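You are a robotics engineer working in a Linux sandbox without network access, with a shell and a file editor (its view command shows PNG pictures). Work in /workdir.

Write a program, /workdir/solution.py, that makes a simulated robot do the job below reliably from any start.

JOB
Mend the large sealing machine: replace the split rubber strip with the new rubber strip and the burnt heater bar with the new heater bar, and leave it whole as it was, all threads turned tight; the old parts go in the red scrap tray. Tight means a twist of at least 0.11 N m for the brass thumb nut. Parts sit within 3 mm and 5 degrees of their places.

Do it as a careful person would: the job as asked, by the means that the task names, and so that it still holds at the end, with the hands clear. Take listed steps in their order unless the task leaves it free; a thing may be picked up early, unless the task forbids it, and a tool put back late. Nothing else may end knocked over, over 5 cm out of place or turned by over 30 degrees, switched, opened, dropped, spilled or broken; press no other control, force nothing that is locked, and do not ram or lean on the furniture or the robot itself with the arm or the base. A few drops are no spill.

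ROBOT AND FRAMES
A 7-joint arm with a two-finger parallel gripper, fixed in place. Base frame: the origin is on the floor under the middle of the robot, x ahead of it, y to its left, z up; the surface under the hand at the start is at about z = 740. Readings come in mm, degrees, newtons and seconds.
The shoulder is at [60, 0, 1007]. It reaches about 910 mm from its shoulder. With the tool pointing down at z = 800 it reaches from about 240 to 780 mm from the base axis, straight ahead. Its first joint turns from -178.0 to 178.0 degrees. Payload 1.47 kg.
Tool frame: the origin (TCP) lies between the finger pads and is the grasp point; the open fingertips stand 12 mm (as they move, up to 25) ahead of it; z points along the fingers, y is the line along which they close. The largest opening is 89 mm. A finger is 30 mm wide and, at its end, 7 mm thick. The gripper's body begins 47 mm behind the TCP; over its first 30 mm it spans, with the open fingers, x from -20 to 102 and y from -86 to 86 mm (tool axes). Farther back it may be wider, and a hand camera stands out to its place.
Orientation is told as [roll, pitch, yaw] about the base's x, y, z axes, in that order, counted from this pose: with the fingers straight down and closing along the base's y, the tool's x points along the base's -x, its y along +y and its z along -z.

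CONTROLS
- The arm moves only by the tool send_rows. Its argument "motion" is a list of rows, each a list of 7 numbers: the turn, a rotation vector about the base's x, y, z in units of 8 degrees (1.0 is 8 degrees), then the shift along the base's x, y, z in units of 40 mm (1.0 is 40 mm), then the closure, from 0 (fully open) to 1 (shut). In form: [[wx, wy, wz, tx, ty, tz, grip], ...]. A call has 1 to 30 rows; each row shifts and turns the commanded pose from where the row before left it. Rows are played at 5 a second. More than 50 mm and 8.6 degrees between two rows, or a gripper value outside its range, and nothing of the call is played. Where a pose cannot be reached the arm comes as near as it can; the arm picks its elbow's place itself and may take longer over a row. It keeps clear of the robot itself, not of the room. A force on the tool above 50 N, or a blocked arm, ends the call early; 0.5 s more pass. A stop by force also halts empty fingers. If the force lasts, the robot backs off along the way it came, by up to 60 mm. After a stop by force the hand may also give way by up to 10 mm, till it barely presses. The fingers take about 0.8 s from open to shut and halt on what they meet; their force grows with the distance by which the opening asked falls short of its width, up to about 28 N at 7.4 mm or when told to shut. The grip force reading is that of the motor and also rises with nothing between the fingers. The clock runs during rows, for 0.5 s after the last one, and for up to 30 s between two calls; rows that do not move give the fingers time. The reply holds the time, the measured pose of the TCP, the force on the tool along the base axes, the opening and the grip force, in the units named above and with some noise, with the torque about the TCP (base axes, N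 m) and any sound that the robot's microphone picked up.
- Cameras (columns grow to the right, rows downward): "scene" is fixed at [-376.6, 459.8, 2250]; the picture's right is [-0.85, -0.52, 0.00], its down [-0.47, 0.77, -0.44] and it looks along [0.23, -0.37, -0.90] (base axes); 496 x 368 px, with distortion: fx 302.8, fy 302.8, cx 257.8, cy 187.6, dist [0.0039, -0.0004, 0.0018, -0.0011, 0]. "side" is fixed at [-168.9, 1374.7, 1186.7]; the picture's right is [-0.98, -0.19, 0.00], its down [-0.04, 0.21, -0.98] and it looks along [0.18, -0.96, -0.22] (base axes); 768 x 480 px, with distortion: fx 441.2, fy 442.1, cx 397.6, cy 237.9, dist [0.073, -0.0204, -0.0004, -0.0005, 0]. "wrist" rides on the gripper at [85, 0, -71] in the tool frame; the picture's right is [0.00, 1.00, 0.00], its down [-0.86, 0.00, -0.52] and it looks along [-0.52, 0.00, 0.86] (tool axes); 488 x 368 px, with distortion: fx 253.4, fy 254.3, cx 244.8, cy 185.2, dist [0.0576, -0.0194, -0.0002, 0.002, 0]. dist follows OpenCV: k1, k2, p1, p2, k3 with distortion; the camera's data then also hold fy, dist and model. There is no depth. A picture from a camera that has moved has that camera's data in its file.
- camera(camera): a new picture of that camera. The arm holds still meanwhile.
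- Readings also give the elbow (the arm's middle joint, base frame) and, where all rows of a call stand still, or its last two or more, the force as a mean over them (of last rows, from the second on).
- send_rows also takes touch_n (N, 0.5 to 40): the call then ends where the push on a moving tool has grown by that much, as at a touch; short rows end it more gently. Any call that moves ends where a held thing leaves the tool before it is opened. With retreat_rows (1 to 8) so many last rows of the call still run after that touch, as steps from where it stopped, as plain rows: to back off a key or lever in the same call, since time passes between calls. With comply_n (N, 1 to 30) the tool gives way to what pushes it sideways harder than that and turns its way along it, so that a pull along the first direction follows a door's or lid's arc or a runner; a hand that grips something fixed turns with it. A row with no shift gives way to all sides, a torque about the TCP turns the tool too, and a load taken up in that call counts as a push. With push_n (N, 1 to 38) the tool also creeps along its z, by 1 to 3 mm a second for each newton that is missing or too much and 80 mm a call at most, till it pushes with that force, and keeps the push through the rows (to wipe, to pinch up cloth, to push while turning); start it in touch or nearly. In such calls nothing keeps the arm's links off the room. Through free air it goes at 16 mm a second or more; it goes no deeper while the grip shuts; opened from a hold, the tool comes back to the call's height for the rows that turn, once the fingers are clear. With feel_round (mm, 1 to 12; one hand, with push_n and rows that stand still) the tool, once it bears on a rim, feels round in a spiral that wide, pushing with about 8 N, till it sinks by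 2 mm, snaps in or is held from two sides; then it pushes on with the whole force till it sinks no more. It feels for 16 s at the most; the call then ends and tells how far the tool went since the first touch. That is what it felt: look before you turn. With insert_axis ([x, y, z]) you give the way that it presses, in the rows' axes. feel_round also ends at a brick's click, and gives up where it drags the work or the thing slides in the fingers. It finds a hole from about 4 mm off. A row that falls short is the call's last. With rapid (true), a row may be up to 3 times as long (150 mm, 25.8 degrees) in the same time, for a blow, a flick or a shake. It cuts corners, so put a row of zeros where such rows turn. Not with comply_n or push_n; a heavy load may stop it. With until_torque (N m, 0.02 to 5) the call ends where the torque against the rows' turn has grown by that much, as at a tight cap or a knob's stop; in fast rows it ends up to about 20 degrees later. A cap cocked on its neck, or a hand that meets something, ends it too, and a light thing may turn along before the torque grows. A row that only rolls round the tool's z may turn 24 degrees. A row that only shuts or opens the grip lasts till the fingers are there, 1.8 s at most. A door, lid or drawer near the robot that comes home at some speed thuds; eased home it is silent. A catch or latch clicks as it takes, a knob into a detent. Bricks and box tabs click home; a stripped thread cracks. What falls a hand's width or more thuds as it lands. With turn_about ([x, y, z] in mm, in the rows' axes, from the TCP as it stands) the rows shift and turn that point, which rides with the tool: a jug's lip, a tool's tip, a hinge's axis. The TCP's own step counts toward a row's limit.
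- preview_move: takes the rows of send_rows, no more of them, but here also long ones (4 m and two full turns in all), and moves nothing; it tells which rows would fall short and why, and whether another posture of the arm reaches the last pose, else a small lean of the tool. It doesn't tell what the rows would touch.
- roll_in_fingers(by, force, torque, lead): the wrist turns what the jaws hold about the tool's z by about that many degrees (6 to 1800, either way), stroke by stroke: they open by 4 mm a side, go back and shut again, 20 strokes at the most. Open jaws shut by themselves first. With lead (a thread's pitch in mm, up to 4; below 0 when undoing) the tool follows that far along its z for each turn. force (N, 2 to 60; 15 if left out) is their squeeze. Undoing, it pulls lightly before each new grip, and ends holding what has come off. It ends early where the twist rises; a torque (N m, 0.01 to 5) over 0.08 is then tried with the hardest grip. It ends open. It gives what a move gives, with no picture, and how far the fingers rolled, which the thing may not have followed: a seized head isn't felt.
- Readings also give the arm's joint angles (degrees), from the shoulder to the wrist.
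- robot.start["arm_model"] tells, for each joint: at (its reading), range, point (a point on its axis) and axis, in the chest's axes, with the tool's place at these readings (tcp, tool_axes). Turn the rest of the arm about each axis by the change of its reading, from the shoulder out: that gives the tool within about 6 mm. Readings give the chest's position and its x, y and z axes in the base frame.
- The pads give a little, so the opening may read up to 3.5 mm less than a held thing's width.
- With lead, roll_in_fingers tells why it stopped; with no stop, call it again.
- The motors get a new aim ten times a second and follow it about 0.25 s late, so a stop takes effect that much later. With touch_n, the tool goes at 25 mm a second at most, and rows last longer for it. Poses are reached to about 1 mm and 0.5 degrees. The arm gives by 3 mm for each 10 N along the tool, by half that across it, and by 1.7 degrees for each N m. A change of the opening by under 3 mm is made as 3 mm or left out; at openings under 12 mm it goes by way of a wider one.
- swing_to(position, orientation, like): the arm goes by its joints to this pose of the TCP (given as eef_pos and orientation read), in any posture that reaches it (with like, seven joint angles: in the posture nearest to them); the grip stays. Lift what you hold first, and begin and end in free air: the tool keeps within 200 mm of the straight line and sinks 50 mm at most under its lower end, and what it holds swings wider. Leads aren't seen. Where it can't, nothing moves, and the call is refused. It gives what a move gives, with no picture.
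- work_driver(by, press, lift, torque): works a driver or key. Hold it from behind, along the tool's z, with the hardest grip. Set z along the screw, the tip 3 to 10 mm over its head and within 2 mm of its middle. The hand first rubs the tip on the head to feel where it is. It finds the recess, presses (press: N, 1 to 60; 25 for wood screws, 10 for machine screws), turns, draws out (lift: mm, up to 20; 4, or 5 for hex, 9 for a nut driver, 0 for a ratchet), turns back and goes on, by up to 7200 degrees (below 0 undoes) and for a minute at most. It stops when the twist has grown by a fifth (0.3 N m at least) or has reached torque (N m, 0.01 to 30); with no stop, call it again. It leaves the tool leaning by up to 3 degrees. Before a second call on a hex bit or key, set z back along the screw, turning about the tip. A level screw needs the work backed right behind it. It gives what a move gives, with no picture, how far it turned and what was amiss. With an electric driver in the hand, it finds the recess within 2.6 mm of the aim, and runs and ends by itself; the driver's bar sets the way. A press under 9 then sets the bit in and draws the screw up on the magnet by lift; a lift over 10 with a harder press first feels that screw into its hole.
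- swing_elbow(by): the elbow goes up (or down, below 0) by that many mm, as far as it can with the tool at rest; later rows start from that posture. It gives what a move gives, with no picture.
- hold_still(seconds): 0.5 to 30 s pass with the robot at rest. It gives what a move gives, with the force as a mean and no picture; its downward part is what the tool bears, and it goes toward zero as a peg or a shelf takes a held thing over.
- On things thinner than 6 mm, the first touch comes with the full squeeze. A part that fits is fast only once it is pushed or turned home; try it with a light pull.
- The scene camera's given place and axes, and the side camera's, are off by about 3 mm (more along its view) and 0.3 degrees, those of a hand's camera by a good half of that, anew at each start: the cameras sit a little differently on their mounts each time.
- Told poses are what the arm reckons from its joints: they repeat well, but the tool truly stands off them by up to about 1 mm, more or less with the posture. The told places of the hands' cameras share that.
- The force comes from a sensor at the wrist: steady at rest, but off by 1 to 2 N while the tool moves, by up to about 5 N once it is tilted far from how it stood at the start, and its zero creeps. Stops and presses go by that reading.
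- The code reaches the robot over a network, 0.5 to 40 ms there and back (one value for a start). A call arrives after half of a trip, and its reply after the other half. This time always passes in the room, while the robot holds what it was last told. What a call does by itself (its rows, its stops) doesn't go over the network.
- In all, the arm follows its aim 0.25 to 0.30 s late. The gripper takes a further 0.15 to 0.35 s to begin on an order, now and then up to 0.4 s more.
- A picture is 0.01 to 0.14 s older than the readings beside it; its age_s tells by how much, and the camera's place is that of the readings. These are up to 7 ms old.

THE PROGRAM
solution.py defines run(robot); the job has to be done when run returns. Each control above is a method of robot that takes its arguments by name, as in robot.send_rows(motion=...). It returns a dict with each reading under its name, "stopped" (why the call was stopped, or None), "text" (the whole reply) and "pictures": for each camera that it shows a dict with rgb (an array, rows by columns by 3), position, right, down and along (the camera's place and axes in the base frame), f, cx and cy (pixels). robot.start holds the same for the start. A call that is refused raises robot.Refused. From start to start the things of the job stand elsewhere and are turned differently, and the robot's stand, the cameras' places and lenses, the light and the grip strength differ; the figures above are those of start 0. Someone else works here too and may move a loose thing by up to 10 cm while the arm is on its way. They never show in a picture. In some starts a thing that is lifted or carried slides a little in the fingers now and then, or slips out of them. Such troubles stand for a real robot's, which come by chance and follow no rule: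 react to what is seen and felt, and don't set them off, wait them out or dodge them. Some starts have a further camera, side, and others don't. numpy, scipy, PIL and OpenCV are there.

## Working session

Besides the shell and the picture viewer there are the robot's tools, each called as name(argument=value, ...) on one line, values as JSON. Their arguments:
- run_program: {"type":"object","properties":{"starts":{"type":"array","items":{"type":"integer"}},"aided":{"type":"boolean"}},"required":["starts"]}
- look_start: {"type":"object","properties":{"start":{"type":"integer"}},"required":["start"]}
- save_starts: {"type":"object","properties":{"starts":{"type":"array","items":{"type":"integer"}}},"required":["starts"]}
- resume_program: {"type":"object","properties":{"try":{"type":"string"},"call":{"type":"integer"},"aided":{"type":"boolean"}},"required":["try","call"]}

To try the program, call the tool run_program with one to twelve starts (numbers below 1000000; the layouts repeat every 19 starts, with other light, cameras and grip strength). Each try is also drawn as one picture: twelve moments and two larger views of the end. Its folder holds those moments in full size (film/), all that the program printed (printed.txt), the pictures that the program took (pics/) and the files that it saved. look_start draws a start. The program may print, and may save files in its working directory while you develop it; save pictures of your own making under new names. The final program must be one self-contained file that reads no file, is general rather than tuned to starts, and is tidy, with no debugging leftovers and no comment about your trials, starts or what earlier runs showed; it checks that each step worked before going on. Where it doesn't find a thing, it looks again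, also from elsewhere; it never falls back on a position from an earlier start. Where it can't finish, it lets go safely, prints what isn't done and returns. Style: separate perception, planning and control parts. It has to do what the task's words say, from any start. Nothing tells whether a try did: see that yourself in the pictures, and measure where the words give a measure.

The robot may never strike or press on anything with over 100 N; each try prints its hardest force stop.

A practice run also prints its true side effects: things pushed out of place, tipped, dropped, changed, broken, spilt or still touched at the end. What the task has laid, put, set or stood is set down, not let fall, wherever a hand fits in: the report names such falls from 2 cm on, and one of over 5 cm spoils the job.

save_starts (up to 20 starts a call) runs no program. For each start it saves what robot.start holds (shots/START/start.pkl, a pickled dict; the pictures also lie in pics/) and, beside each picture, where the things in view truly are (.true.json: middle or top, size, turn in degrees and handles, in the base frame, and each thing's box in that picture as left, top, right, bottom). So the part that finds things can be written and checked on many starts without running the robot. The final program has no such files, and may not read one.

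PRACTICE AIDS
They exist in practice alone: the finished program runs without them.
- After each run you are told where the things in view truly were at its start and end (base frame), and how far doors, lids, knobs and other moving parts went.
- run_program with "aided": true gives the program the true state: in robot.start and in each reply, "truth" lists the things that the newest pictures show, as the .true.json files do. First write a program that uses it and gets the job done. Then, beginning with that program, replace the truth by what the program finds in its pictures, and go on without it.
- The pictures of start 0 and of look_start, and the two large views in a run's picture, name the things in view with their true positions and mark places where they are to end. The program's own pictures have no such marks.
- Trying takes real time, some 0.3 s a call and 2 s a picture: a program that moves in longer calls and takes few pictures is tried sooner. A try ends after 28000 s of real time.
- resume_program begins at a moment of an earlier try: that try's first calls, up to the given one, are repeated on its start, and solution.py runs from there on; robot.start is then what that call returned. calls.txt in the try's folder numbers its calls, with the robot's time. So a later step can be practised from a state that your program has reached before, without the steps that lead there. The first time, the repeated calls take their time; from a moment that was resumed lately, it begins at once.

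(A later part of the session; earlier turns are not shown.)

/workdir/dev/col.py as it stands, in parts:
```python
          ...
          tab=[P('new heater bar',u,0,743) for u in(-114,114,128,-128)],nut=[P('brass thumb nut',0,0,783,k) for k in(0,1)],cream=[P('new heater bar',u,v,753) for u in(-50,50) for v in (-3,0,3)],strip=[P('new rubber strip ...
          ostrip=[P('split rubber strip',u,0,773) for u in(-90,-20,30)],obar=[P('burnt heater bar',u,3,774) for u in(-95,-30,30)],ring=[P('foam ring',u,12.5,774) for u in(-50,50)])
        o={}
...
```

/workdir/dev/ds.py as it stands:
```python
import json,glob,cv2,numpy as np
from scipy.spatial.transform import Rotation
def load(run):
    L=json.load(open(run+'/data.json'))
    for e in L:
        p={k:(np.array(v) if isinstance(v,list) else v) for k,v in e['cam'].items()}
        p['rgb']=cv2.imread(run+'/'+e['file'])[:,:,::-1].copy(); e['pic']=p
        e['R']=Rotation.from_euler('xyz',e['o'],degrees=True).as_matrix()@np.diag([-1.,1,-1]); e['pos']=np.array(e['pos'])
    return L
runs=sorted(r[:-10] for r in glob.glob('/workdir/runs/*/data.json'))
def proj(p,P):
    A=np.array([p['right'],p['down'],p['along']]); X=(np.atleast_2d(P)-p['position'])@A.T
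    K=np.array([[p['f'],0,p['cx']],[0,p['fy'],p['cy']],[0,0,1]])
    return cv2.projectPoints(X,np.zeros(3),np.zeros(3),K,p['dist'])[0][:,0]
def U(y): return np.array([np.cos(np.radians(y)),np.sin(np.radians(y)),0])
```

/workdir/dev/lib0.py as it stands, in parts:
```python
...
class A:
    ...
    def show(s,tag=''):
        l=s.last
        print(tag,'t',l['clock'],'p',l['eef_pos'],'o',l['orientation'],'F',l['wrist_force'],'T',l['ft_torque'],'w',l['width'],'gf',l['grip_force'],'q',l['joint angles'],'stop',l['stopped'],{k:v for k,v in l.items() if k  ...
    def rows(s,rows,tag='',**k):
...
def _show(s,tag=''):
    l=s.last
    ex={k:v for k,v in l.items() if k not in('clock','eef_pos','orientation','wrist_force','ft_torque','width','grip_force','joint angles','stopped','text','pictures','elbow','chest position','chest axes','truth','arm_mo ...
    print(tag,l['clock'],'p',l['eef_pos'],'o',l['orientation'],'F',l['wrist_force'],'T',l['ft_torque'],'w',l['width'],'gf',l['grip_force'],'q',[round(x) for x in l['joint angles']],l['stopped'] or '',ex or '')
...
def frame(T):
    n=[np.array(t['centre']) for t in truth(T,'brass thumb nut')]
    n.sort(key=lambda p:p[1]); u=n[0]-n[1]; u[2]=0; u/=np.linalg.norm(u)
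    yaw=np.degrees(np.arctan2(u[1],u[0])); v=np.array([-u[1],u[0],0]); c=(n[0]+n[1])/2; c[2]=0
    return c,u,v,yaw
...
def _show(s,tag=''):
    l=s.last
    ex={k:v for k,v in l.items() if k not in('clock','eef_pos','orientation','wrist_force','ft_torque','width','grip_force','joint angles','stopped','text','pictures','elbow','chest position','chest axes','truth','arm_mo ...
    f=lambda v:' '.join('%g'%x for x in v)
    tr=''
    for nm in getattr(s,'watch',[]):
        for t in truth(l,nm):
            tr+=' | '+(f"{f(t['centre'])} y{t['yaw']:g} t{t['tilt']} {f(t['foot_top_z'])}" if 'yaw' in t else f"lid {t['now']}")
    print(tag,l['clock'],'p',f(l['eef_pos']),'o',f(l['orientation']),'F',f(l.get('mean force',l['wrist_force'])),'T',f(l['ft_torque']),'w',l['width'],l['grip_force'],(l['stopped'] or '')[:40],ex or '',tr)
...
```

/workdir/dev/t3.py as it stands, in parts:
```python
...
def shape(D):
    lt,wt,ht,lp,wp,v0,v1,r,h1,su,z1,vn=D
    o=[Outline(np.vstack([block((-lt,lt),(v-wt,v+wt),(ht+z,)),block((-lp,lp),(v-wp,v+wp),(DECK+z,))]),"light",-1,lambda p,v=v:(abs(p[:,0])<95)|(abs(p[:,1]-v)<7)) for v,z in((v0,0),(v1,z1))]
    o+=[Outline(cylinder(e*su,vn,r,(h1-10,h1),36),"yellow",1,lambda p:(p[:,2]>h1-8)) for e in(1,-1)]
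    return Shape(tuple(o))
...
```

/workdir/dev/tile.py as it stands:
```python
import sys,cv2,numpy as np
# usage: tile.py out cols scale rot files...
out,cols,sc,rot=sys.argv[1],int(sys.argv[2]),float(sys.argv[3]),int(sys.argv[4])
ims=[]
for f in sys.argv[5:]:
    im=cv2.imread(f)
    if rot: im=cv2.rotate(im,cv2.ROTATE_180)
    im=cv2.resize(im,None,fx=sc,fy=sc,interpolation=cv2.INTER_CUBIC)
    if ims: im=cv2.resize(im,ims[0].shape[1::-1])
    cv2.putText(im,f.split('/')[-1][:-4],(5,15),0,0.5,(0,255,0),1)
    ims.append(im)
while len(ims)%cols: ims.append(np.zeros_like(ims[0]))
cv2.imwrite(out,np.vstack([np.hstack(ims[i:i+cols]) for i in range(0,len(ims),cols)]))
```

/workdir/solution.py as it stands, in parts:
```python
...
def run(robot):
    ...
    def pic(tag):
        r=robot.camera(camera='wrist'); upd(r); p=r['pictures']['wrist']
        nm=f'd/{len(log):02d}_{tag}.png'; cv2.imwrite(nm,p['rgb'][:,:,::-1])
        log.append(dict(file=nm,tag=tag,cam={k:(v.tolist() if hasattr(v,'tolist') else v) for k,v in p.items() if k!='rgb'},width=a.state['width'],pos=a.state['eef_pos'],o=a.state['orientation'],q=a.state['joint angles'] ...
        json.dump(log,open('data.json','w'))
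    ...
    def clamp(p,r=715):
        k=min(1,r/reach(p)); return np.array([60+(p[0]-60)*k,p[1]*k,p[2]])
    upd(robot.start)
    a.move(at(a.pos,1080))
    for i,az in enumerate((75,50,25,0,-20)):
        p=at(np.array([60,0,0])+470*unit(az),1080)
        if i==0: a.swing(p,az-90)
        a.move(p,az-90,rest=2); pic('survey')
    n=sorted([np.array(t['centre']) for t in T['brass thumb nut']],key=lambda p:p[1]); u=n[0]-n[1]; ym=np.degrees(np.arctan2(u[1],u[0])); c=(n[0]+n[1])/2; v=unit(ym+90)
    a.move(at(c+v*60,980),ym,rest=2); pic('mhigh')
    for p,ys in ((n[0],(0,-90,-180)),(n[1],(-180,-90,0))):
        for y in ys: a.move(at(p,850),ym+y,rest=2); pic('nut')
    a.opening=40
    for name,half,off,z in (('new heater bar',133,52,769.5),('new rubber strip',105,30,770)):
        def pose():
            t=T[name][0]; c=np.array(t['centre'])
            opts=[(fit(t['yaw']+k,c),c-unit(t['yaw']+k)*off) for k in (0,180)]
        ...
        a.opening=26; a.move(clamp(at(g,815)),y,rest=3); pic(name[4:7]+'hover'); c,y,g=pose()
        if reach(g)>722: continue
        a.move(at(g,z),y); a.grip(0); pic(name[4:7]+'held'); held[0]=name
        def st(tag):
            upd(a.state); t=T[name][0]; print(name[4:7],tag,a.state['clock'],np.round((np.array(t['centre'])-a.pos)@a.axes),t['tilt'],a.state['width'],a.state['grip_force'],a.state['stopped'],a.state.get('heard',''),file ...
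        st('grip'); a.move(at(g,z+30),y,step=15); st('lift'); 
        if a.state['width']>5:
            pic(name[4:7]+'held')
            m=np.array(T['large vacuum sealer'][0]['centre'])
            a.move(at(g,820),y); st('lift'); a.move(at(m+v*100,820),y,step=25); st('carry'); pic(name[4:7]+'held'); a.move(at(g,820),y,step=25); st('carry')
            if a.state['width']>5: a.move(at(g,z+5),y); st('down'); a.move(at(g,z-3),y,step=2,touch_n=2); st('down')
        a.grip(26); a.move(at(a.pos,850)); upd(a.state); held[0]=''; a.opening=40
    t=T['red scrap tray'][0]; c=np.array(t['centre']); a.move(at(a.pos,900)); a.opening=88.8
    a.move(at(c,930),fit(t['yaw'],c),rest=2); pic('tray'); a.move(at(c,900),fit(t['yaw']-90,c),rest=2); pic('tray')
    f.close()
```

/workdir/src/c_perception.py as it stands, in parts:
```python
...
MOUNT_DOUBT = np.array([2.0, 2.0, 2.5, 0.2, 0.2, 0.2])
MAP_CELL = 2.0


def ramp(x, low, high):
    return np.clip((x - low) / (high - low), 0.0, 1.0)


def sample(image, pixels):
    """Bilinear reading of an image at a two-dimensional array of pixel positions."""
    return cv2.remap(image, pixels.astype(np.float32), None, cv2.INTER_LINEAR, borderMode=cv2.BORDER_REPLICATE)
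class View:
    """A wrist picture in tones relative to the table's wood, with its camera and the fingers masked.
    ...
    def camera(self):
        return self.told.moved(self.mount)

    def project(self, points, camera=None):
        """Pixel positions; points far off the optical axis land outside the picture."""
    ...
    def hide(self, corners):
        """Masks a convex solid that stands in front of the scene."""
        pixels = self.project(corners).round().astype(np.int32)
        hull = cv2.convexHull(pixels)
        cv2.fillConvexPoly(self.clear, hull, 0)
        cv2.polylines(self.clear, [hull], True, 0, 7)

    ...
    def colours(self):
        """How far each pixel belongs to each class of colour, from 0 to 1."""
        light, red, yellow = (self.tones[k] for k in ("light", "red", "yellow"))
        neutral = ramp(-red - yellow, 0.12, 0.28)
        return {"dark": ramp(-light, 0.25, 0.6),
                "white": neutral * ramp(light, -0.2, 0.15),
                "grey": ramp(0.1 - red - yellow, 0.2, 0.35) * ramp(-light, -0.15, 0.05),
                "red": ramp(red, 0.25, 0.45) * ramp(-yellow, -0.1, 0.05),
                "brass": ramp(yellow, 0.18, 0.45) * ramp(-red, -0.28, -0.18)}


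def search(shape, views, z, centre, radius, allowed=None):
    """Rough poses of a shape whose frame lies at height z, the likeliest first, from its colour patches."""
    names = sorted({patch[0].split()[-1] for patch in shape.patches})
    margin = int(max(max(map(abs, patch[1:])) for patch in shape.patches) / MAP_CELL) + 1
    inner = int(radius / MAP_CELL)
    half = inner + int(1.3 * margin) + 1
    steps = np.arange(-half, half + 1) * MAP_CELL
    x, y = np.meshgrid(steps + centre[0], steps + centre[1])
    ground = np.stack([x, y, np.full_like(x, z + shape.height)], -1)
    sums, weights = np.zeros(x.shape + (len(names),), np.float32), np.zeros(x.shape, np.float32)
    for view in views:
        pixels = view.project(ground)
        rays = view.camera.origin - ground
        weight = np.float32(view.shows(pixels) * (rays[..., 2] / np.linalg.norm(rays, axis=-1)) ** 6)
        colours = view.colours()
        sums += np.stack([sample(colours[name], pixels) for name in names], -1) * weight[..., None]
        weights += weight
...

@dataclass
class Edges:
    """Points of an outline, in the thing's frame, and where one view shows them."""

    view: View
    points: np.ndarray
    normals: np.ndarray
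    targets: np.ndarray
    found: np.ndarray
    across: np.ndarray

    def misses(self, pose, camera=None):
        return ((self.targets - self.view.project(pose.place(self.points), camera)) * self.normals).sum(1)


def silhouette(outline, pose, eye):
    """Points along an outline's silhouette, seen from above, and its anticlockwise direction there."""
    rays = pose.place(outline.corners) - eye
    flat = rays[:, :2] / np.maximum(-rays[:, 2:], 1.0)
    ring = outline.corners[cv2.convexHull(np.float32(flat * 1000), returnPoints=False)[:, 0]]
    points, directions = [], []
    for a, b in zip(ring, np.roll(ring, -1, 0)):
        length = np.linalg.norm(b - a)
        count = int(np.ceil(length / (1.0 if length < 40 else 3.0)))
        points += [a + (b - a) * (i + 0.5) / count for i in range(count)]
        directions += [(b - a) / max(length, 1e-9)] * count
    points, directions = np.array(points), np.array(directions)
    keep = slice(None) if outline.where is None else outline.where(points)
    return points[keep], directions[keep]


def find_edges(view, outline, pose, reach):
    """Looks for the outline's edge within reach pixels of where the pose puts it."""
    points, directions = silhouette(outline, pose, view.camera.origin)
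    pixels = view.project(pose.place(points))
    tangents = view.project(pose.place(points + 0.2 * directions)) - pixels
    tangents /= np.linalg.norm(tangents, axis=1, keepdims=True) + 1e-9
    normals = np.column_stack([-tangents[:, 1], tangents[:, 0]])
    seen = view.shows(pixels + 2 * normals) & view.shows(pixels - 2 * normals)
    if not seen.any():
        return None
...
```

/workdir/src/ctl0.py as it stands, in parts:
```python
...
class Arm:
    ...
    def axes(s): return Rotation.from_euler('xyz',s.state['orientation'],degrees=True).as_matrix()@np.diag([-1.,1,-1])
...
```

```bash
cd /workdir && mkdir -p dev/old && cp src/*.py dev/old/ && rm src/ctl0.py && cat > src/a_head.py <<'E'
"""Mends the large sealing machine: a new rubber strip, a new heater bar, the old ones scrapped.

All lengths are in mm and all angles in degrees, in the base frame unless told otherwise.
"""
from dataclasses import dataclass, field, replace

import cv2
import numpy as np
from scipy.spatial.transform import Rotation

# ---------------------------------------------------------------- geometry

UP = np.array([0.0, 0.0, 1.0])
STILL = np.zeros(3)
DOWNWARD = np.diag([-1.0, 1.0, -1.0])
SHOULDER = np.array([60.0, 0.0, 1007.0])
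TABLE = 740.0
FULL_OPENING = 88.8
FINGERTIP = 25.0


def unit(yaw):
    return np.array([np.cos(np.radians(yaw)), np.sin(np.radians(yaw)), 0.0])


def at(point, z):
    return np.array([point[0], point[1], z], float)


def heading(vector):
    return np.degrees(np.arctan2(vector[1], vector[0]))


def azimuth(point):
    return heading(point - SHOULDER)


def span(a, b):
    """Horizontal distance."""
    return np.hypot(a[0] - b[0], a[1] - b[1])


def wrap(angle, period=360.0):
    return (angle + period / 2) % period - period / 2


def turn(vector):
    return Rotation.from_rotvec(vector, degrees=True).as_matrix()


def tip_length(opening):
    """How far the fingertips stand ahead of the TCP."""
    return np.interp(opening, [0, 12, 20, 30, 40, 60, 88.8], [24.2, 24.9, 25.2, 24.8, 24.1, 21.0, 12.2])


@dataclass(frozen=True)
class Pose:
    """A frame. A thing's frame lies on its underside: u runs along it, v across it and w up."""

    origin: np.ndarray
    axes: np.ndarray

    @staticmethod
    def flat(origin, yaw):
        return Pose(np.array(origin, float), turn(UP * yaw))

    @property
    def yaw(self):
        return heading(self.axes[:, 0])

    def point(self, u, v=0.0, w=0.0):
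        return self.origin + self.axes @ np.array([u, v, w])

    def place(self, points):
        return points @ self.axes.T + self.origin

    def local(self, points):
        return (points - self.origin) @ self.axes

    def moved(self, u=0.0, v=0.0, w=0.0, roll=0.0, pitch=0.0, yaw=0.0):
        """Shifted and turned in its own axes."""
        return Pose(self.point(u, v, w), self.axes @ turn([roll, pitch, yaw]))

    def raised(self, by):
        return Pose(self.origin + UP * by, self.axes)

    def at_height(self, z):
        return Pose(at(self.origin, z), self.axes)

    def within(self, frame):
        return Pose(frame.local(self.origin), frame.axes.T @ self.axes)

    def carried(self, frame):
        return Pose(frame.place(self.origin), frame.axes @ self.axes)

    def gap(self, other, length):
        """The larger horizontal distance between the ends of a thing that long in the two poses."""
        return max(span(self.point(u), other.point(u)) for u in (-length / 2, length / 2))


ORIGIN = Pose(STILL, np.eye(3))
E
cat > src/b_things.py <<'E'


# ---------------------------------------------------------------- the things

# The machine's frame lies midway between the studs; its v points to the open lid.
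MACHINE_LENGTH, MACHINE_V, HINGE_V = 306.0, (-23.0, 183.0), 80.0
DECK = 24.0
RING_V = (42.0, 118.0)
RING_SIZE, RING_POCKET = (219.7, 30.0, 10.0), (220.6, 30.5)
GROOVE_V, GROOVE_FLOOR = 160.0, 20.0
RECESS_FLOOR = 21.0
STUD_U, STUD_TOP = 122.0, 36.0

STRIP_SIZE = (210.0, 10.8, 14.0)
CROWN_RADIUS, FOOT_RADIUS = 3.3, 1.2
BAR_SIZE = (266.0, 13.8, 13.0)
BAR_BODY, TAB_HEIGHT = 210.0, 3.0
NUT_SIZE, NUT_HEAD, NUT_PITCH = (20.6, 20.6, 18.0), 10.0, 0.7
TRAY_SIZE, TRAY_FLOOR = (310.0, 110.0, 22.0), 4.0


@dataclass(frozen=True)
class Outline:
    """A convex solid whose silhouette shows as a fall of one tone from inside to outside."""

    corners: np.ndarray
    tone: str
    sign: float = 1.0
    where: object = None


@dataclass(frozen=True)
class Shape:
    """How a thing is known: by its outlines, and from afar by patches of colour at one height.

    foot tells where its underside points: 0 down, 1 or -1 along v or against it, 2 up.
    """

    size: tuple
    outlines: tuple
    patches: tuple
    patch_height: float
    symmetry: float = 180.0
    foot: int = 0

    def box(self, margin=0.0):
        length, width, height = self.size
        return block((-length / 2 - margin, length / 2 + margin), (-width / 2 - margin, width / 2 + margin),
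                     (-margin, height + margin))

    def rolled(self, foot):
        """The same thing lying with its underside that way."""
        length, width, height = self.size
        size = (length, height, width) if foot % 2 else self.size
        outlines = [replace(o, corners=(o.corners - UP * height / 2) @ turn([-90 * foot, 0, 0]) + UP * size[2] / 2)
                    for o in self.outlines]
        return replace(self, size=size, outlines=tuple(outlines), foot=foot)


def block(u, v, w):
    return np.array([[a, b, c] for a in u for b in v for c in w], float)


def rectangle(size, v, w):
    return block((-size[0] / 2, size[0] / 2), (v - size[1] / 2, v + size[1] / 2), (w,))


def both_ends(colour, u0, u1, v0, v1):
    return (colour, u0, u1, v0, v1), (colour, -u1, -u0, v0, v1)


def both_sides(colour, u0, u1, v0, v1):
    return (colour, u0, u1, v0, v1), (colour, u0, u1, -v1, -v0)


def nut_outline(u, top):
    """The knurled head, without the collar under it."""
    corners = np.array([[u, 0, w] + NUT_SIZE[0] / 2 * unit(a) for a in range(0, 360, 10) for w in (top - NUT_HEAD, top)])
    return Outline(corners, "yellow", 1, lambda p: p[:, 2] > top - 8)


def machine_shape(with_nuts):
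    outlines = [Outline(np.vstack([rectangle(RING_SIZE, v, DECK + RING_SIZE[2]), rectangle(RING_POCKET, v, DECK)]),
                        "light", -1, lambda p, v=v: (abs(p[:, 0]) < 95) | (abs(p[:, 1] - v) < 7))
                for v in RING_V]
    if with_nuts:
        outlines += [nut_outline(u, DECK + NUT_SIZE[2]) for u in (STUD_U, -STUD_U)]
    patches = (("dark", -100, 100, 27, 57), ("dark", -100, 100, 103, 133), ("white", -60, 60, 62, 74),
               ("white", -100, 100, 139, 150), *both_ends("white", 118, 143, 25, 65),
               *both_ends("white", 118, 143, 100, 175), *both_ends("not white", 112, 132, -6, 6))
    return Shape((MACHINE_LENGTH, MACHINE_V[1] - MACHINE_V[0], DECK), tuple(outlines), patches, DECK + 4, 360.0)


def strip_shape(colour, tone):
    length, width, height = STRIP_SIZE
    profile = [(side * (width / 2 - r + r * np.cos(a)), height / 2 + top * (height / 2 - r + r * np.sin(a)))
               for top, r in ((1, CROWN_RADIUS), (-1, FOOT_RADIUS)) for side in (1, -1)
               for a in np.linspace(0, np.pi / 2, 5)]
    corners = np.array([[u, v, w] for u in (-length / 2, length / 2) for v, w in profile])
    patches = (*both_ends(colour, 0, 60, -3, 3), *both_ends(colour, 60, 102, -3, 3),
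               *both_sides("not " + colour, -95, 95, 13, 19), *both_ends("not " + colour, 112, 126, -4, 4),
               *both_ends("not brass", 110, 130, -4, 4))
    return Shape(STRIP_SIZE, (Outline(corners, tone, -1),), patches, height / 2)


def bar_shape(colour, tone, sign):
    length, width, height = BAR_SIZE
    half = BAR_BODY / 2
    outlines = [Outline(rectangle((BAR_BODY, width), 0, height), tone, sign)]
    outlines += [Outline(block((end * half, end * length / 2), (-width / 2, width / 2), (0, TAB_HEIGHT)),
                         "yellow", 1, lambda p: abs(p[:, 0]) > half + 6) for end in (1, -1)]
    patches = (*both_ends("brass", 112, 131, -4, 4), *both_ends(colour, 0, 98, -4, 4),
               *both_ends("not brass", 0, 95, -4, 4), *both_ends("not brass", 140, 150, -4, 4),
               ("not brass", 110, 134, 13, 19), ("not brass", -134, -110, -19, -13))
    return Shape(BAR_SIZE, tuple(outlines), patches, height / 2)


def tray_shape():
    length, width, height = TRAY_SIZE
    outline = Outline(rectangle(TRAY_SIZE, 0, height), "red", 1,
                      lambda p: (abs(p[:, 0]) < length / 2 - 18) | (abs(p[:, 1]) < width / 2 - 18))
    patches = (*both_ends("red", 0, 110, -50, 50), *both_ends("red", 110, 150, -45, 45),
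               *both_sides("not red", -140, 140, 62, 72), *both_ends("not red", 162, 172, -45, 45))
    return Shape(TRAY_SIZE, (outline,), patches, height / 2)


def nut_shape():
    patches = (("brass", -6, 6, -6, 6), *both_ends("not brass", 19, 25, -10, 10),
               *both_sides("not brass", -10, 10, 19, 25))
    return Shape(NUT_SIZE, (nut_outline(0, NUT_SIZE[2]),), patches, 13.0, 3.0)


MACHINE, WHOLE_MACHINE = machine_shape(False), machine_shape(True)
NEW_STRIP, OLD_STRIP = strip_shape("dark", "light"), strip_shape("grey", "warm")
NEW_BAR, OLD_BAR = bar_shape("not dark", "blue", 1), bar_shape("dark", "light", -1)
TRAY, NUT = tray_shape(), nut_shape()
E
python - <<'E'
import re
s=open('/workdir/src/c_perception.py').read()
s=s.replace("return self.told.moved(self.mount)","return self.told.moved(*self.mount)")
s=s.replace('''        return {"dark": ramp(-light, 0.25, 0.6),''','''        scarlet = ramp(red, 0.25, 0.45) * ramp(-yellow, -0.1, 0.05)
        return {"dark": ramp(-light, 0.25, 0.6) * (1 - scarlet),''')
s=s.replace('''"red": ramp(red, 0.25, 0.45) * ramp(-yellow, -0.1, 0.05),''','''"red": scarlet,''')
s=s.replace("z + shape.height","z + shape.patch_height")
i=s.index('@dataclass\nclass Fit:')
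s=s[:i]+'''@dataclass
class Fit:
    """A fitted pose, the shares of the edges along and across the thing that bear it out, and its misfit."""

    shape: Shape
    pose: Pose
    along: float = 0.0
    across: float = 0.0
    misfit: float = np.inf

    @property
    def good(self):
        return self.along > 0.5 and self.across > 0.4


def fit(shape, views, guess, doubt, reach=10.0, calibrate=False):
    """Fits a shape's outlines to the views' edges, starting from a guess with the given doubts.

    With calibrate, the views' shared camera correction is fitted as well.
    """
    mount = views[0].mount
    doubt = np.concatenate([doubt, MOUNT_DOUBT if calibrate else np.zeros(6)])
    free = np.flatnonzero(doubt)
    state = np.concatenate([np.zeros(6), mount])

    def residuals(s):
        pose, cameras = guess.moved(*s[:6]), {view: view.told.moved(*s[6:]) for view in views}
        return np.concatenate([e.misses(pose, cameras[e.view]) for e in edges])

    for width in np.geomspace(reach, 2.0, 5):
        edges = [find_edges(view, outline, guess.moved(*state[:6]), width)
                 for view in views for outline in shape.outlines]
        edges = [e for e in edges if e]
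        if not edges:
            return Fit(shape, guess)
        found = np.concatenate([e.found for e in edges])
        misses = residuals(state)
        slopes = np.column_stack([(misses - residuals(state + 0.01 * np.eye(12)[i])) / 0.01 for i in free])
        change = np.zeros(len(free))
        for scale in np.geomspace(width, width / 5, 6):
            weights = found / (1 + ((misses - slopes @ change) / scale) ** 2) ** 2
            change = np.linalg.solve(slopes.T @ (slopes * weights[:, None]) + np.diag(doubt[free] ** -2.0),
                                     slopes.T @ (misses * weights) - state[free] / doubt[free] ** 2)
        state[free] += change
        mount[:] = state[6:]
        misses = misses - slopes @ change
    misses = np.where(found, np.minimum(abs(misses), 1.5), 1.5)
    across = np.concatenate([e.across for e in edges])
    shares = [(misses[part] < 1.0).sum() / max(part.sum(), least) for part, least in ((~across, 10), (across, 6))]
    misfit = sum(weight * (np.mean(misses[part] ** 2) if part.any() else 1.5 ** 2)
                 for part, weight in ((~across, 1), (across, 2)))
    return Fit(shape, guess.moved(*state[:6]), *shares, misfit)


def recognise(shapes, views, guess, doubt):
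    """The best fit among the ways in which a thing may lie."""
    return min((fit(shape, views, guess, doubt) for shape in shapes), key=lambda result: result.misfit)
'''
s=s.replace('''MAP_CELL = 2.0
''','''MAP_CELL = 2.0

# How far a guessed pose may be off: along u, v and w, then about them.
RESTING = (5.0, 5.0, 0.3, 0.0, 0.1, 3.0)
FALLEN = (5.0, 5.0, 8.0, 0.0, 4.0, 3.0)
UNMOVED = (2.0, 2.0, 0.0, 0.0, 0.0, 0.2)
SHIMMED = (5.0, 5.0, 0.0, 0.3, 0.5, 3.0)
IN_FINGERS = (5.0, 0.2, 1.5, 0.0, 1.5, 0.2)
''')
open('/workdir/src/c_perception.py','w').write(s)
E
python dev/tile.py dev/a.png 3 1.3 0 runs/007_start6/pics/0{40,45,53,55,57,59}_wrist.png
```

```text
(no output)
```

View /workdir/dev/a.png

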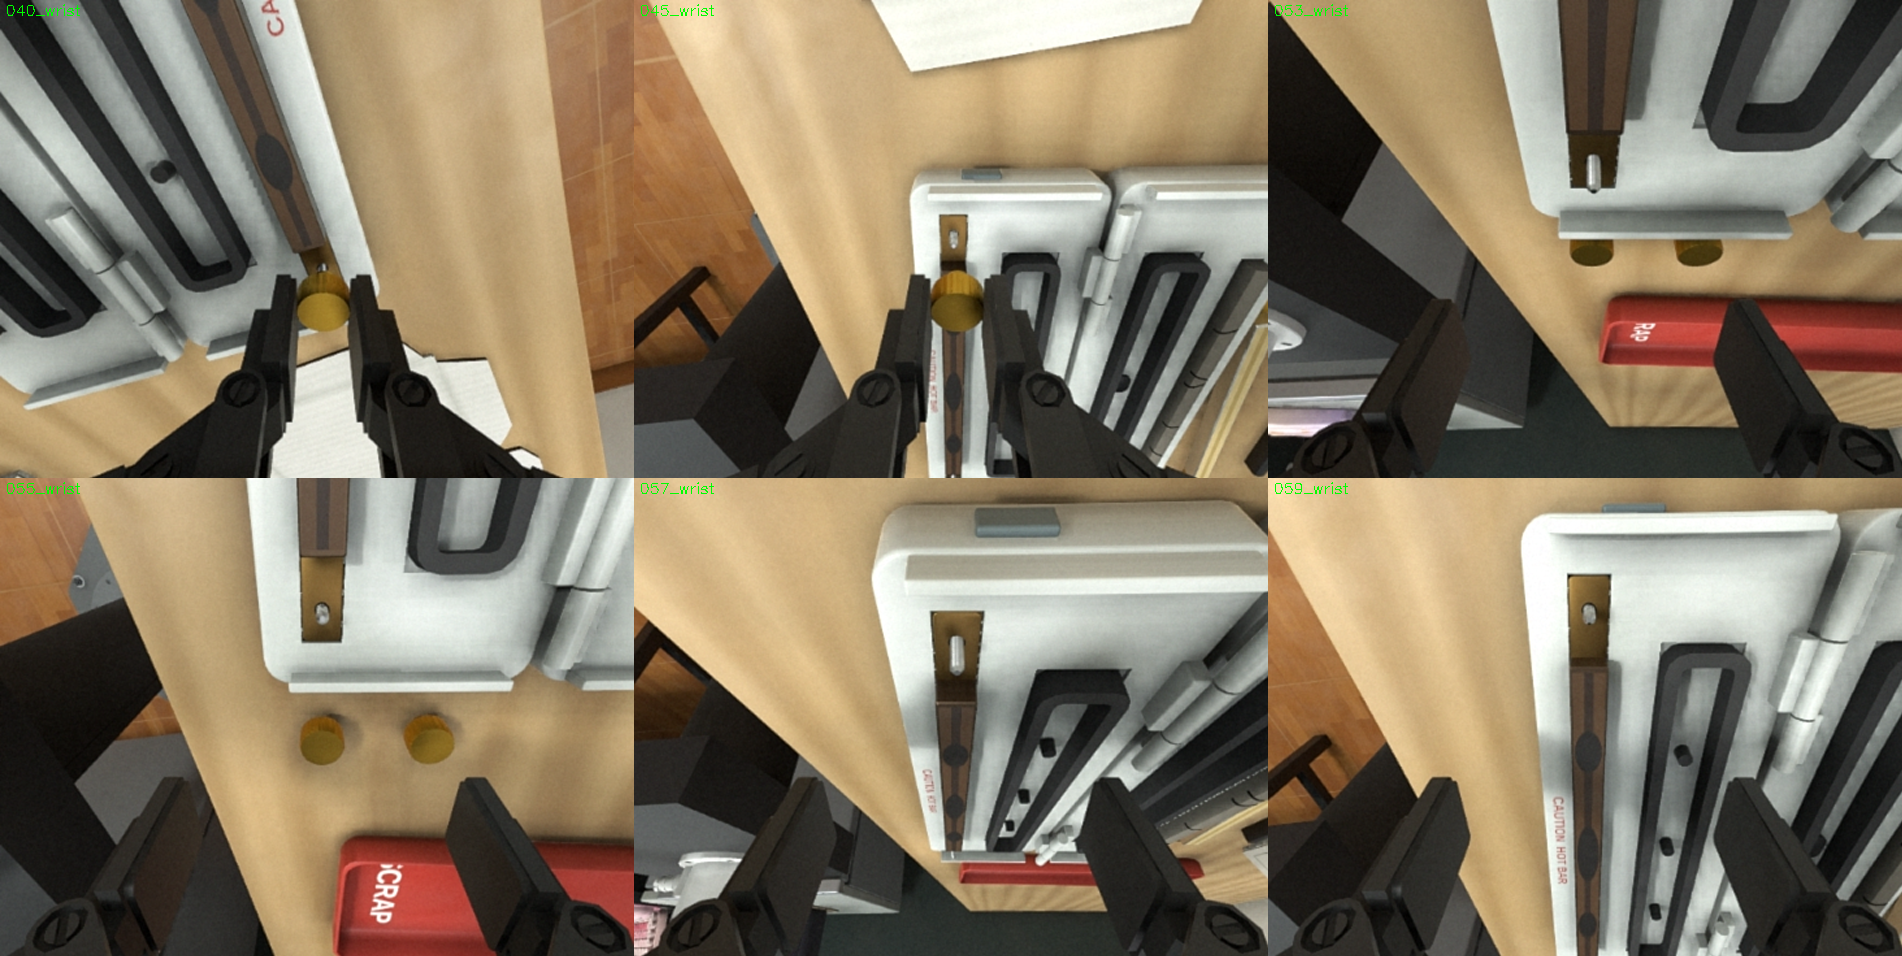

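```bash
cd /workdir && cat >> src/c_perception.py <<'E'


@dataclass(eq=False)
class Thing:
    """What is known of a thing: the ways it may lie (upright first), its pose and the views that show it there."""

    name: str
    shapes: tuple
    shape: Shape = None
    pose: Pose = None
    doubt: tuple = RESTING
    views: list = field(default_factory=list)

    def expect(self, pose, shape=None, doubt=RESTING):
        self.pose, self.shape, self.doubt, self.views = pose, shape or self.shapes[0], doubt, []

    def spot(self, views, levels, centre, radius, allowed):
        """Searches the views for the thing on any of the levels; tells whether it was found."""
        rough = [item for level in levels for item in search(self.shapes[0], views, level, centre, radius, allowed)]
        for _, pose in sorted(rough, key=lambda item: -item[0]):
            doubt = RESTING if pose.origin[2] == TABLE else FALLEN
            result = recognise(self.shapes, views, pose, doubt)
            if result.good:
                self.expect(result.pose, result.shape, doubt)
                return True
        return False

    def follow(self, view):
        """Takes in a new view and tells how far the thing is from where it was thought to be."""
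        result = recognise(self.shapes, [view], self.pose, self.doubt)
        if not result.good:
            return np.inf
        shift = result.pose.gap(self.pose, self.shape.size[0])
        self.views = self.views[-5:] + [view] if shift < STIRRED else [view]
        result = recognise(self.shapes, self.views, result.pose.at_height(self.pose.origin[2]), self.doubt)
        self.pose, self.shape = result.pose, result.shape
        return shift


def calibrate(views, guess):
    """The machine's pose and the camera's correction, from views at several turns of the wrist."""
    pose = fit(WHOLE_MACHINE, views, guess, SHIMMED, calibrate=True).pose
    resting = pose.at_height(TABLE + abs(pose.axes[2, 0]) * MACHINE_LENGTH / 2)
    return fit(WHOLE_MACHINE, views, resting, SHIMMED, reach=4.0, calibrate=True)
E
sed -i 's/^MAP_CELL = 2.0$/MAP_CELL = 2.0\nSTIRRED = 2.5/' src/c_perception.py
cat > src/d_planning.py <<'E'


# ---------------------------------------------------------------- planning

WRIST_BACK, WRIST_ASIDE, LONGEST_STRETCH = 247.0, 76.0, 641.0
WRIST_RANGE = 160.0
CARRY_LEVEL = TABLE + 52.0
TIP_ROLL = 61.5


def hand(position, yaw, lean=STILL):
    return Pose(np.array(position, float), turn(lean) @ turn(UP * yaw) @ DOWNWARD)


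def lean_of(tool):
    axis = np.cross(-UP, tool.axes[:, 2])
    sine = np.linalg.norm(axis)
    return axis * np.degrees(np.arctan2(sine, -tool.axes[2, 2])) / max(sine, 1e-9)


def yaw_of(tool):
    """The tool's yaw, counted so that the wrist never passes its stop between two such values."""
    facing = azimuth(tool.origin)
    return facing - (facing - heading(-turn(-lean_of(tool)) @ tool.axes[:, 0])) % 360


def mid_yaw(point):
    """The yaw at which the wrist is in the middle of its range."""
    return azimuth(point) - 180


def wrist_turn(tool):
    return abs(yaw_of(tool) - mid_yaw(tool.origin))


def stretch(tool):
    """The distance from the shoulder to the wrist."""
    flange = tool.point(0, 0, -WRIST_BACK) - SHOULDER
    aside = flange - tool.axes[:, 2] * (flange @ tool.axes[:, 2])
    return np.linalg.norm(flange - WRIST_ASIDE * aside / np.linalg.norm(aside))


def feasible(tool):
    return stretch(tool) <= LONGEST_STRETCH and wrist_turn(tool) <= WRIST_RANGE


def viewpoint(position, yaw):
    """An upright hand as near to that position and yaw as the arm allows."""
    middle = mid_yaw(position)
    tool = hand(position, middle + np.clip(wrap(yaw - middle), -WRIST_RANGE, WRIST_RANGE))
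    while stretch(tool) > LONGEST_STRETCH:
        tool = Pose(tool.origin - 2 * unit(middle + 180), tool.axes)
    return tool


def square_yaws(pose, point):
    """The four yaws square to a thing, the easiest for the wrist first."""
    middle = mid_yaw(point)
    return sorted((middle + wrap(pose.yaw + k - middle) for k in range(0, 360, 90)), key=lambda yaw: abs(yaw - middle))


def survey_poses(radius, azimuths):
    return [hand(at(SHOULDER + radius * unit(a), TABLE + 340), a - 90) for a in azimuths]


def overview(centre, height):
    """A hand that shows the surroundings of a point, from the robot's side of it."""
    return viewpoint(centre - 40 * unit(azimuth(centre)) + 50 * unit(azimuth(centre) - 90) + UP * height,
                     azimuth(centre) - 90)


def end_views(thing):
    """Hands that show the profile of a long thing's ends."""
    reach = thing.shape.size[0] / 2 - 15
    return [viewpoint(thing.pose.point(end * reach, 0, 66), thing.pose.yaw + 90 - 90 * end) for end in (1, -1)]


def hand_on(pose, side, offset, rise):
    """The hand across a long thing, its camera towards the given end and its TCP that far over the underside."""
    return Pose(pose.point(side * offset, 0, rise), pose.axes @ np.diag([side, -side, -1.0]))


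def grip_on(thing, offset, depth, sides=(1, -1)):
    """The easiest grip with the fingertips that far below the thing's top, leaning only where reach demands it."""
    middle = thing.pose.moved(w=thing.shape.size[2] - depth)
    for lean in sorted(range(-20, 21), key=abs):
        grips = [hand_on(middle.moved(roll=lean), side, offset, FINGERTIP) for side in sides]
        grips = [grip for grip in grips if feasible(grip) and feasible(grip.raised(55))]
        if grips:
            return min(grips, key=wrist_turn)
    return None


def squared(thing, tool):
    """A thing's pose in the tool frame once the pads have closed on it."""
    half = thing.shape.size[2] / 2
    middle = thing.pose.moved(w=half).within(tool)
    side = np.sign(middle.axes[0, 0])
    return Pose(middle.origin * (1, 0, 1) + UP * half, np.diag([side, -side, -1.0]))


def hand_for(target, held):
    """The hand that brings a thing, held in that pose, to its target."""
    return ORIGIN.within(held).carried(target)


def easier_way(target, held, tool):
    """The target or its half turn, whichever the wrist reaches with less turning."""
    def effort(way):
        goal = hand_for(way, held)
        return not feasible(goal), abs(yaw_of(goal) - yaw_of(tool))
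    return min((target, target.moved(yaw=180)), key=effort)


def route(start, goal, height, turning_spot):
    """Waypoints up to a safe height, across and down; a large turn is made over the given spot."""
    if span(start.origin, goal.origin) < 6 and abs(yaw_of(goal) - yaw_of(start)) < 4:
        return [goal]
    up, over = (pose.at_height(max(pose.origin[2], height)) for pose in (start, goal))
    if abs(yaw_of(goal) - yaw_of(start)) < 30:
        return [up, over, goal]
    spot, middle = at(turning_spot, max(height, min(up.origin[2], over.origin[2]))), mid_yaw(turning_spot)
    turns = [hand(spot, np.clip(yaw_of(pose), middle - WRIST_RANGE, middle + WRIST_RANGE)) for pose in (start, goal)]
    return [up, *turns, over, goal]


def over_tray(tray, point, margin=0.0):
    u, v, _ = tray.local(point)
    return abs(u) < TRAY_SIZE[0] / 2 + margin and abs(v) < TRAY_SIZE[1] / 2 + margin


def over_machine(machine, point, margin=0.0, far_edge=MACHINE_V[1]):
    u, v, _ = machine.local(point)
    return abs(u) < MACHINE_LENGTH / 2 + margin and MACHINE_V[0] - margin < v < far_edge + margin


def tray_frame(tray, machine):
    """The tray's frame with u away from the robot, and the sign of v on the side away from the machine."""
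    frame = tray if tray.axes[:, 0] @ (tray.origin - SHOULDER) > 0 else tray.moved(yaw=180)
    return frame, -np.sign(frame.local(machine.point(0, HINGE_V))[1])


def scrap_place(tray, machine, aside):
    frame, away = tray_frame(tray, machine)
    return frame.moved(v=away * aside, w=TRAY_FLOOR)


def tipping_place(tray, machine):
    """A place across the tray's rims, with u away from the machine, and the way back from it to the robot."""
    frame, away = tray_frame(tray, machine)
    return frame.moved(70, 10 * away, TRAY_SIZE[2], yaw=90 * away), -frame.axes[:, 0]


def tipping_hand(place, back, held, height):
    """The hand rolled down towards the robot, with the middle of the held thing just over the place."""
    upright = hand_on(place, 1, 0, 0)
    axes = turn(np.cross(UP, back) * TIP_ROLL) @ upright.axes
    return Pose(place.point(0, 0, 20) - axes @ (held.origin - UP * height / 2), axes)


def dither(step, count):
    """Offsets to try in turn: none, then round a widening spiral."""
    return [step * np.sqrt(max(k - 1, 0) / 1.5) * unit(137.5 * k) for k in range(count)]
E
cat > src/e_control.py <<'E'


# ---------------------------------------------------------------- control

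ROW_SHIFT, ROW_TURN, ROW_ROLL, MOST_ROWS = 40.0, 8.0, 23.9, 30
REST = (STILL, STILL)


class Trouble(Exception):
    """Something went wrong that another attempt may mend."""


class Arm:
    """Moves, grips and looks, and keeps track of what the fingers hold."""

    def __init__(self, robot):
        self.robot, self.state = robot, robot.start
        self.opening = FULL_OPENING
        self.mount = np.zeros(6)
        self.sounds = ""
        self.load, self.held = None, None

    @property
    def tool(self):
        axes = Rotation.from_euler("xyz", self.state["orientation"], degrees=True).as_matrix() @ DOWNWARD
        return Pose(np.array(self.state["eef_pos"], float), axes)

    @property
    def z(self):
        return self.state["eef_pos"][2]

    def play(self, steps, **stops):
        """Plays (turn, shift) steps and tells whether one of the given stops ended them."""
        closure = float(np.clip(1 - self.opening / FULL_OPENING, 0, 1))
        rows = [[*map(float, spin / ROW_TURN), *map(float, shift / ROW_SHIFT), closure] for spin, shift in steps]
        for first in range(0, len(rows), MOST_ROWS):
            self.state = self.robot.send_rows(motion=rows[first:first + MOST_ROWS], **stops)
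            self.sounds += str(self.state.get("heard", ""))
            if self.load and self.state["width"] < 5:
                lost = self.forget_load()
                raise Trouble(f"the {lost.name} slipped from the fingers")
            if self.state["stopped"]:
                if not {"touch_n", "until_torque"} & set(stops):
                    raise Trouble(f"the arm was stopped: {self.state['stopped']}")
                return True
        return False

    def follow(self, waypoints, step=ROW_SHIFT, **stops):
        steps, start = [], self.tool
        for goal in waypoints:
            shift, yaw, lean = goal.origin - start.origin, yaw_of(start), lean_of(start)
            more_yaw, more_lean = yaw_of(goal) - yaw, lean_of(goal) - lean
            count = max(np.linalg.norm(shift) / step, (abs(more_yaw) + np.linalg.norm(more_lean)) / ROW_TURN)
            count = max(int(np.ceil(count)), 1)
            axes = [hand(STILL, yaw + more_yaw * t, lean + more_lean * t).axes for t in np.linspace(0, 1, count + 1)]
            steps += [(Rotation.from_matrix(b @ a.T).as_rotvec(degrees=True), shift / count)
                      for a, b in zip(axes, axes[1:])] + [REST]
            start = goal
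        return self.play(steps, **stops)

    def move(self, goal, step=ROW_SHIFT):
        """Goes straight to a pose, once more if what the arm had given way leaves it short."""
        for _ in range(2):
            self.follow([goal], step)
            if np.linalg.norm(self.tool.origin - goal.origin) < 1.5:
                break

    def settle(self, goal, marks, tolerance):
        """Comes down to a pose until the marks (in the tool frame) are within the tolerance of it, level-wise."""
        for attempt in range(8):
            self.follow([goal.raised(3), goal] if attempt else [goal], step=20)
            misses = (self.tool.place(marks) - goal.place(marks))[:, :2]
            if np.linalg.norm(misses, axis=1).max() < tolerance * (1 + attempt / 8):
                break

    def feel(self, rise, force, step=1.0):
        """Moves slowly up or down and tells whether it met a force on the way."""
        count = max(int(np.ceil(abs(rise) / step)), 1)
        return self.play([(STILL, UP * rise / count)] * count + [REST], touch_n=force)

    def lower(self, z, force=2.0, step=1.5):
        return self.feel(z - self.z, force, step)

    def press(self, force, until=None):
        """Presses on from a touch up to a force or a sound, eases off and tells whether the sound came."""
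        self.sounds, start, depth = "", self.z, 0.0
        while depth < 30 and self.state["wrist_force"][2] < force and not (until and until in self.sounds):
            self.play([(STILL, -2 * UP), REST])
            depth += 2
        self.play([(STILL, UP * max(depth - (start - self.z) - 1, 0)), REST])
        return bool(until) and until in self.sounds

    def spin(self, angle, rise=0.0, rest=1, **stops):
        """Turns about the vertical, anticlockwise from above."""
        count = max(int(np.ceil(abs(angle) / ROW_ROLL)), 1)
        return self.play([(UP * angle / count, UP * rise / count)] * count + [REST] * rest, **stops)

    def twist(self):
        """The torque with which a held thing resists being turned clockwise, as a mean of a few readings."""
        readings = [self.state["ft_torque"][2]]
        for _ in range(2):
            self.play([REST])
            readings.append(self.state["ft_torque"][2])
        return np.mean(readings)

    def forget_load(self):
        """Takes the load to be where the fingers last had it."""
        load, self.load = self.load, None
        if load:
            load.expect(self.held.carried(self.tool), load.shape)
        return load

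    def open(self, opening):
        self.forget_load()
        self.opening = opening
        self.play([REST] * 2)

    def close(self, thing):
        """Grips a thing, which must be as wide as expected."""
        self.opening = 0.0
        self.play([REST] * 2)
        if abs(self.state["width"] - thing.shape.size[1]) > 1.7:
            self.open(thing.shape.size[1] + 12)
            raise Trouble(f"the fingers did not close on the {thing.name} as they should")

    def take(self, thing, held):
        self.load, self.held = thing, held

    def swing(self, goal):
        """Goes to a pose with the elbow up and the wrist wound as the planning expects."""
        yaw, facing = yaw_of(goal), azimuth(goal.origin)
        self.state = self.robot.swing_to(position=goal.origin.tolist(), orientation=[0.0, 0.0, float(wrap(yaw))],
                                         like=[float(facing), 0, 0, 100, 0, 80, float(facing - yaw - 180)])

    def look(self):
        self.play([REST] * 2)
        picture = self.robot.camera(camera="wrist")["pictures"]["wrist"]
        return View(picture, self.tool, self.state["width"], self.mount)
E
cat > src/f_job.py <<'E'


# ---------------------------------------------------------------- the job

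SURVEYS = (survey_poses(470, (75, 50, 25, 0, -20)), survey_poses(560, (-70, -45, -15, 12, 38, 62, 90, 115)))
BENCH_CENTRE, BENCH_RADIUS = np.array([430.0, 180.0, TABLE]), 600.0
HOVER = 44.0
ENDS = (1, -1)
GROOVE = Pose.flat((0, GROOVE_V, GROOVE_FLOOR), 0)
RECESS = Pose.flat((0, 0, RECESS_FLOOR), 0)
PARKING_U, PARKING_V = 124.0, 42.0
NUT_RISE, NUT_OPENING, STROKE = 38.3, 29.0, 280.0
TIGHT, SURELY_TIGHT = 0.13, 0.16


class Bench:
    """Keeps track of the things on the bench and takes the hand safely among them."""

    def __init__(self, arm):
        self.arm = arm
        self.machine, self.tray = Thing("machine", (MACHINE,)), Thing("scrap tray", (TRAY,))
        self.new_strip = Thing("new strip", tuple(NEW_STRIP.rolled(foot) for foot in (0, 1, -1, 2)))
        self.old_strip = Thing("split strip", (OLD_STRIP, OLD_STRIP.rolled(1)))
        self.new_bar, self.old_bar = Thing("new heater bar", (NEW_BAR,)), Thing("burnt heater bar", (OLD_BAR,))
        self.nuts = {end: Thing("thumb nut", (NUT,)) for end in ENDS}

    def travel(self, goal):
        arm = self.arm
        if arm.load:
            height, step = CARRY_LEVEL + arm.held.origin[2], 25.0
        else:
            height, step = CARRY_LEVEL + FINGERTIP, ROW_SHIFT
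        arm.follow(route(arm.tool, goal, height, self.turning_spot(goal.origin, arm.tool.origin)), step)

    def turning_spot(self, *points):
        """The first of the points that has room round it for the hand and its load."""
        machine, tray = self.machine.pose, self.tray.pose
        if machine is None:
            return points[0]
        roomy = [p for p in points if over_machine(machine, p, far_edge=HINGE_V) or (tray and over_tray(tray, p))]
        return roomy[0] if roomy else machine.point(0, HINGE_V / 2)

    def look_from(self, tool):
        self.travel(tool)
        return self.arm.look()

    def look_past_load(self):
        view, arm = self.arm.look(), self.arm
        if arm.load:
            view.hide(arm.held.carried(view.tool).place(arm.load.shape.box(margin=3)))
        return view

    def discover(self):
        """Finds the machine, calibrates the camera on it, and finds the tray and the spares."""
        arm, views = self.arm, []
        arm.move(arm.tool.at_height(max(arm.z, SURVEYS[0][0].origin[2])))
        arm.swing(SURVEYS[0][0])
        for poses in SURVEYS:
            views += [self.look_from(pose) for pose in poses]
            if self.machine.pose is None:
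                self.find_machine(views)
            if self.machine.pose is not None:
                missing = [thing for thing in (self.tray, self.new_strip, self.new_bar)
                           if thing.pose is None and not self.spot(thing, views, BENCH_CENTRE, BENCH_RADIUS, (TABLE,))]
                if not missing:
                    return
        raise Trouble(f"the {(missing[0] if self.machine.pose else self.machine).name} was not found")

    def find_machine(self, views):
        for score, guess in search(MACHINE, views, TABLE, BENCH_CENTRE, BENCH_RADIUS)[:2]:
            if score < 0.04:
                break
            close = [self.look_from(viewpoint(guess.point(0, 60, 240), guess.yaw))]
            guess = fit(WHOLE_MACHINE, close, guess, RESTING).pose
            for end in ENDS:
                spot = guess.point(end * STUD_U, 0, 110)
                yaws = sorted(square_yaws(guess, spot)[:3])
                close += [self.look_from(hand(spot, yaw)) for yaw in yaws[::-end]]
            result = calibrate(close, guess)
            if result.good:
                self.machine.expect(result.pose)
                return
            self.arm.mount[:] = 0

    def spot(self, thing, views, centre, radius, levels):
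        others = [other for other in (self.new_strip, self.old_strip, self.new_bar, self.old_bar, *self.nuts.values())
                  if other is not thing and other is not self.arm.load and other.pose]

        def allowed(pose):
            on_machine = over_machine(self.machine.pose, pose.origin)
            on_tray = thing is not self.tray and self.tray.pose and over_tray(self.tray.pose, pose.origin)
            fits_level = not on_machine if pose.origin[2] == TABLE else on_machine or on_tray
            return fits_level and all(span(pose.origin, other.pose.origin) > 10 for other in others)

        return thing.spot(views, levels, centre, radius, allowed)

    def find(self, thing):
        """Looks for a thing round where it last was, then all over the bench."""
        centre = at(thing.pose.origin, TABLE)
        levels = (TABLE,) if thing is self.tray else (TABLE, TABLE + DECK)
        self.travel(overview(centre, 220))
        for _ in range(3):
            if self.spot(thing, [self.arm.look()], centre, 200, levels):
                return
            self.arm.play([REST] * 8)
        for poses in SURVEYS:
            if self.spot(thing, [self.look_from(pose) for pose in poses], BENCH_CENTRE, BENCH_RADIUS, levels):
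                return
        raise Trouble(f"the {thing.name} was not found")

    def stays(self, thing):
        """Looks whether a thing is where it was thought to be, and finds it if it is not."""
        shift = thing.follow(self.look_past_load())
        if shift == np.inf:
            self.find(thing)
        return shift < STIRRED

    def confirm(self, thing, viewpoints):
        """Looks at a thing from the poses that viewpoints gives for it until it is seen at rest from all."""
        for _ in range(6):
            for tool in viewpoints():
                self.travel(tool)
                if not self.stays(thing):
                    break
            else:
                return
        raise Trouble(f"the {thing.name} was not seen at rest")

    def machine_here(self, view):
        """The machine's pose as this view shows it, which takes in the arm's own errors here."""
        result = fit(MACHINE, [view], self.machine.pose, UNMOVED, reach=5.0)
        if result.good and result.pose.gap(self.machine.pose, MACHINE_LENGTH) < STIRRED:
            return result.pose
        self.refind_machine()
        raise Trouble("the machine was not where it had been")

    def refind_machine(self):
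        old = self.machine.pose
        self.travel(overview(old.point(0, HINGE_V), 260))
        view = self.look_past_load()
        for _, guess in search(MACHINE, [view], old.origin[2], old.origin, 150)[:1]:
            views = [view]
            for end in ENDS:
                spot = guess.point(end * STUD_U, 0, 110)
                self.travel(hand(spot, square_yaws(guess, spot)[0]))
                views.append(self.look_past_load())
            result = fit(MACHINE, views, guess, SHIMMED)
            if result.good:
                self.machine.expect(result.pose)


class Job:
    """The steps of the repair."""

    def __init__(self, robot):
        self.arm = Arm(robot)
        self.bench = Bench(self.arm)

    def steps(self):
        bench = self.bench
        return [("find the machine, the spares and the tray", bench.discover),
                ("take out the split strip", self.pry_out_strip),
                ("scrap the split strip", lambda: self.scrap(bench.old_strip, -30)),
                ("fit the new strip", self.fit_strip),
                ("undo the first nut", lambda: self.undo_nut(1)),
                ("undo the second nut", lambda: self.undo_nut(-1)),
                ("take out the burnt bar", self.lift_out_bar),
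                ("scrap the burnt bar", lambda: self.scrap(bench.old_bar, 20)),
                ("fit the new bar", self.fit_bar),
                ("put back the first nut", lambda: self.start_nut(1)),
                ("tighten the first nut", lambda: self.tighten_nut(1)),
                ("put back the second nut", lambda: self.start_nut(-1)),
                ("tighten the second nut", lambda: self.tighten_nut(-1))]

    def persist(self, step, tries=5):
        for left in reversed(range(tries)):
            try:
                return step()
            except Trouble as trouble:
                print(f"{trouble}")
                if not left:
                    raise

    def withdraw(self):
        """Sets down whatever is held and takes the hand clear."""
        arm = self.arm
        if arm.load:
            arm.lower(TABLE + FINGERTIP, step=3.0)
            arm.open(arm.state["width"] + 10)
        self.bench.travel(viewpoint(at(SHOULDER + 420 * unit(azimuth(arm.tool.origin)), TABLE + 260), yaw_of(arm.tool)))

    # handling

    def reach_down(self, grip):
        arm = self.arm
        arm.move(grip.raised(12))
        if arm.lower(grip.origin[2]):
            arm.move(arm.tool.raised(0.8))
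        if arm.z > grip.origin[2] + 4:
            raise Trouble("something is in the fingers' way")

    def pick(self, thing, offset, depth, sides=(1, -1)):
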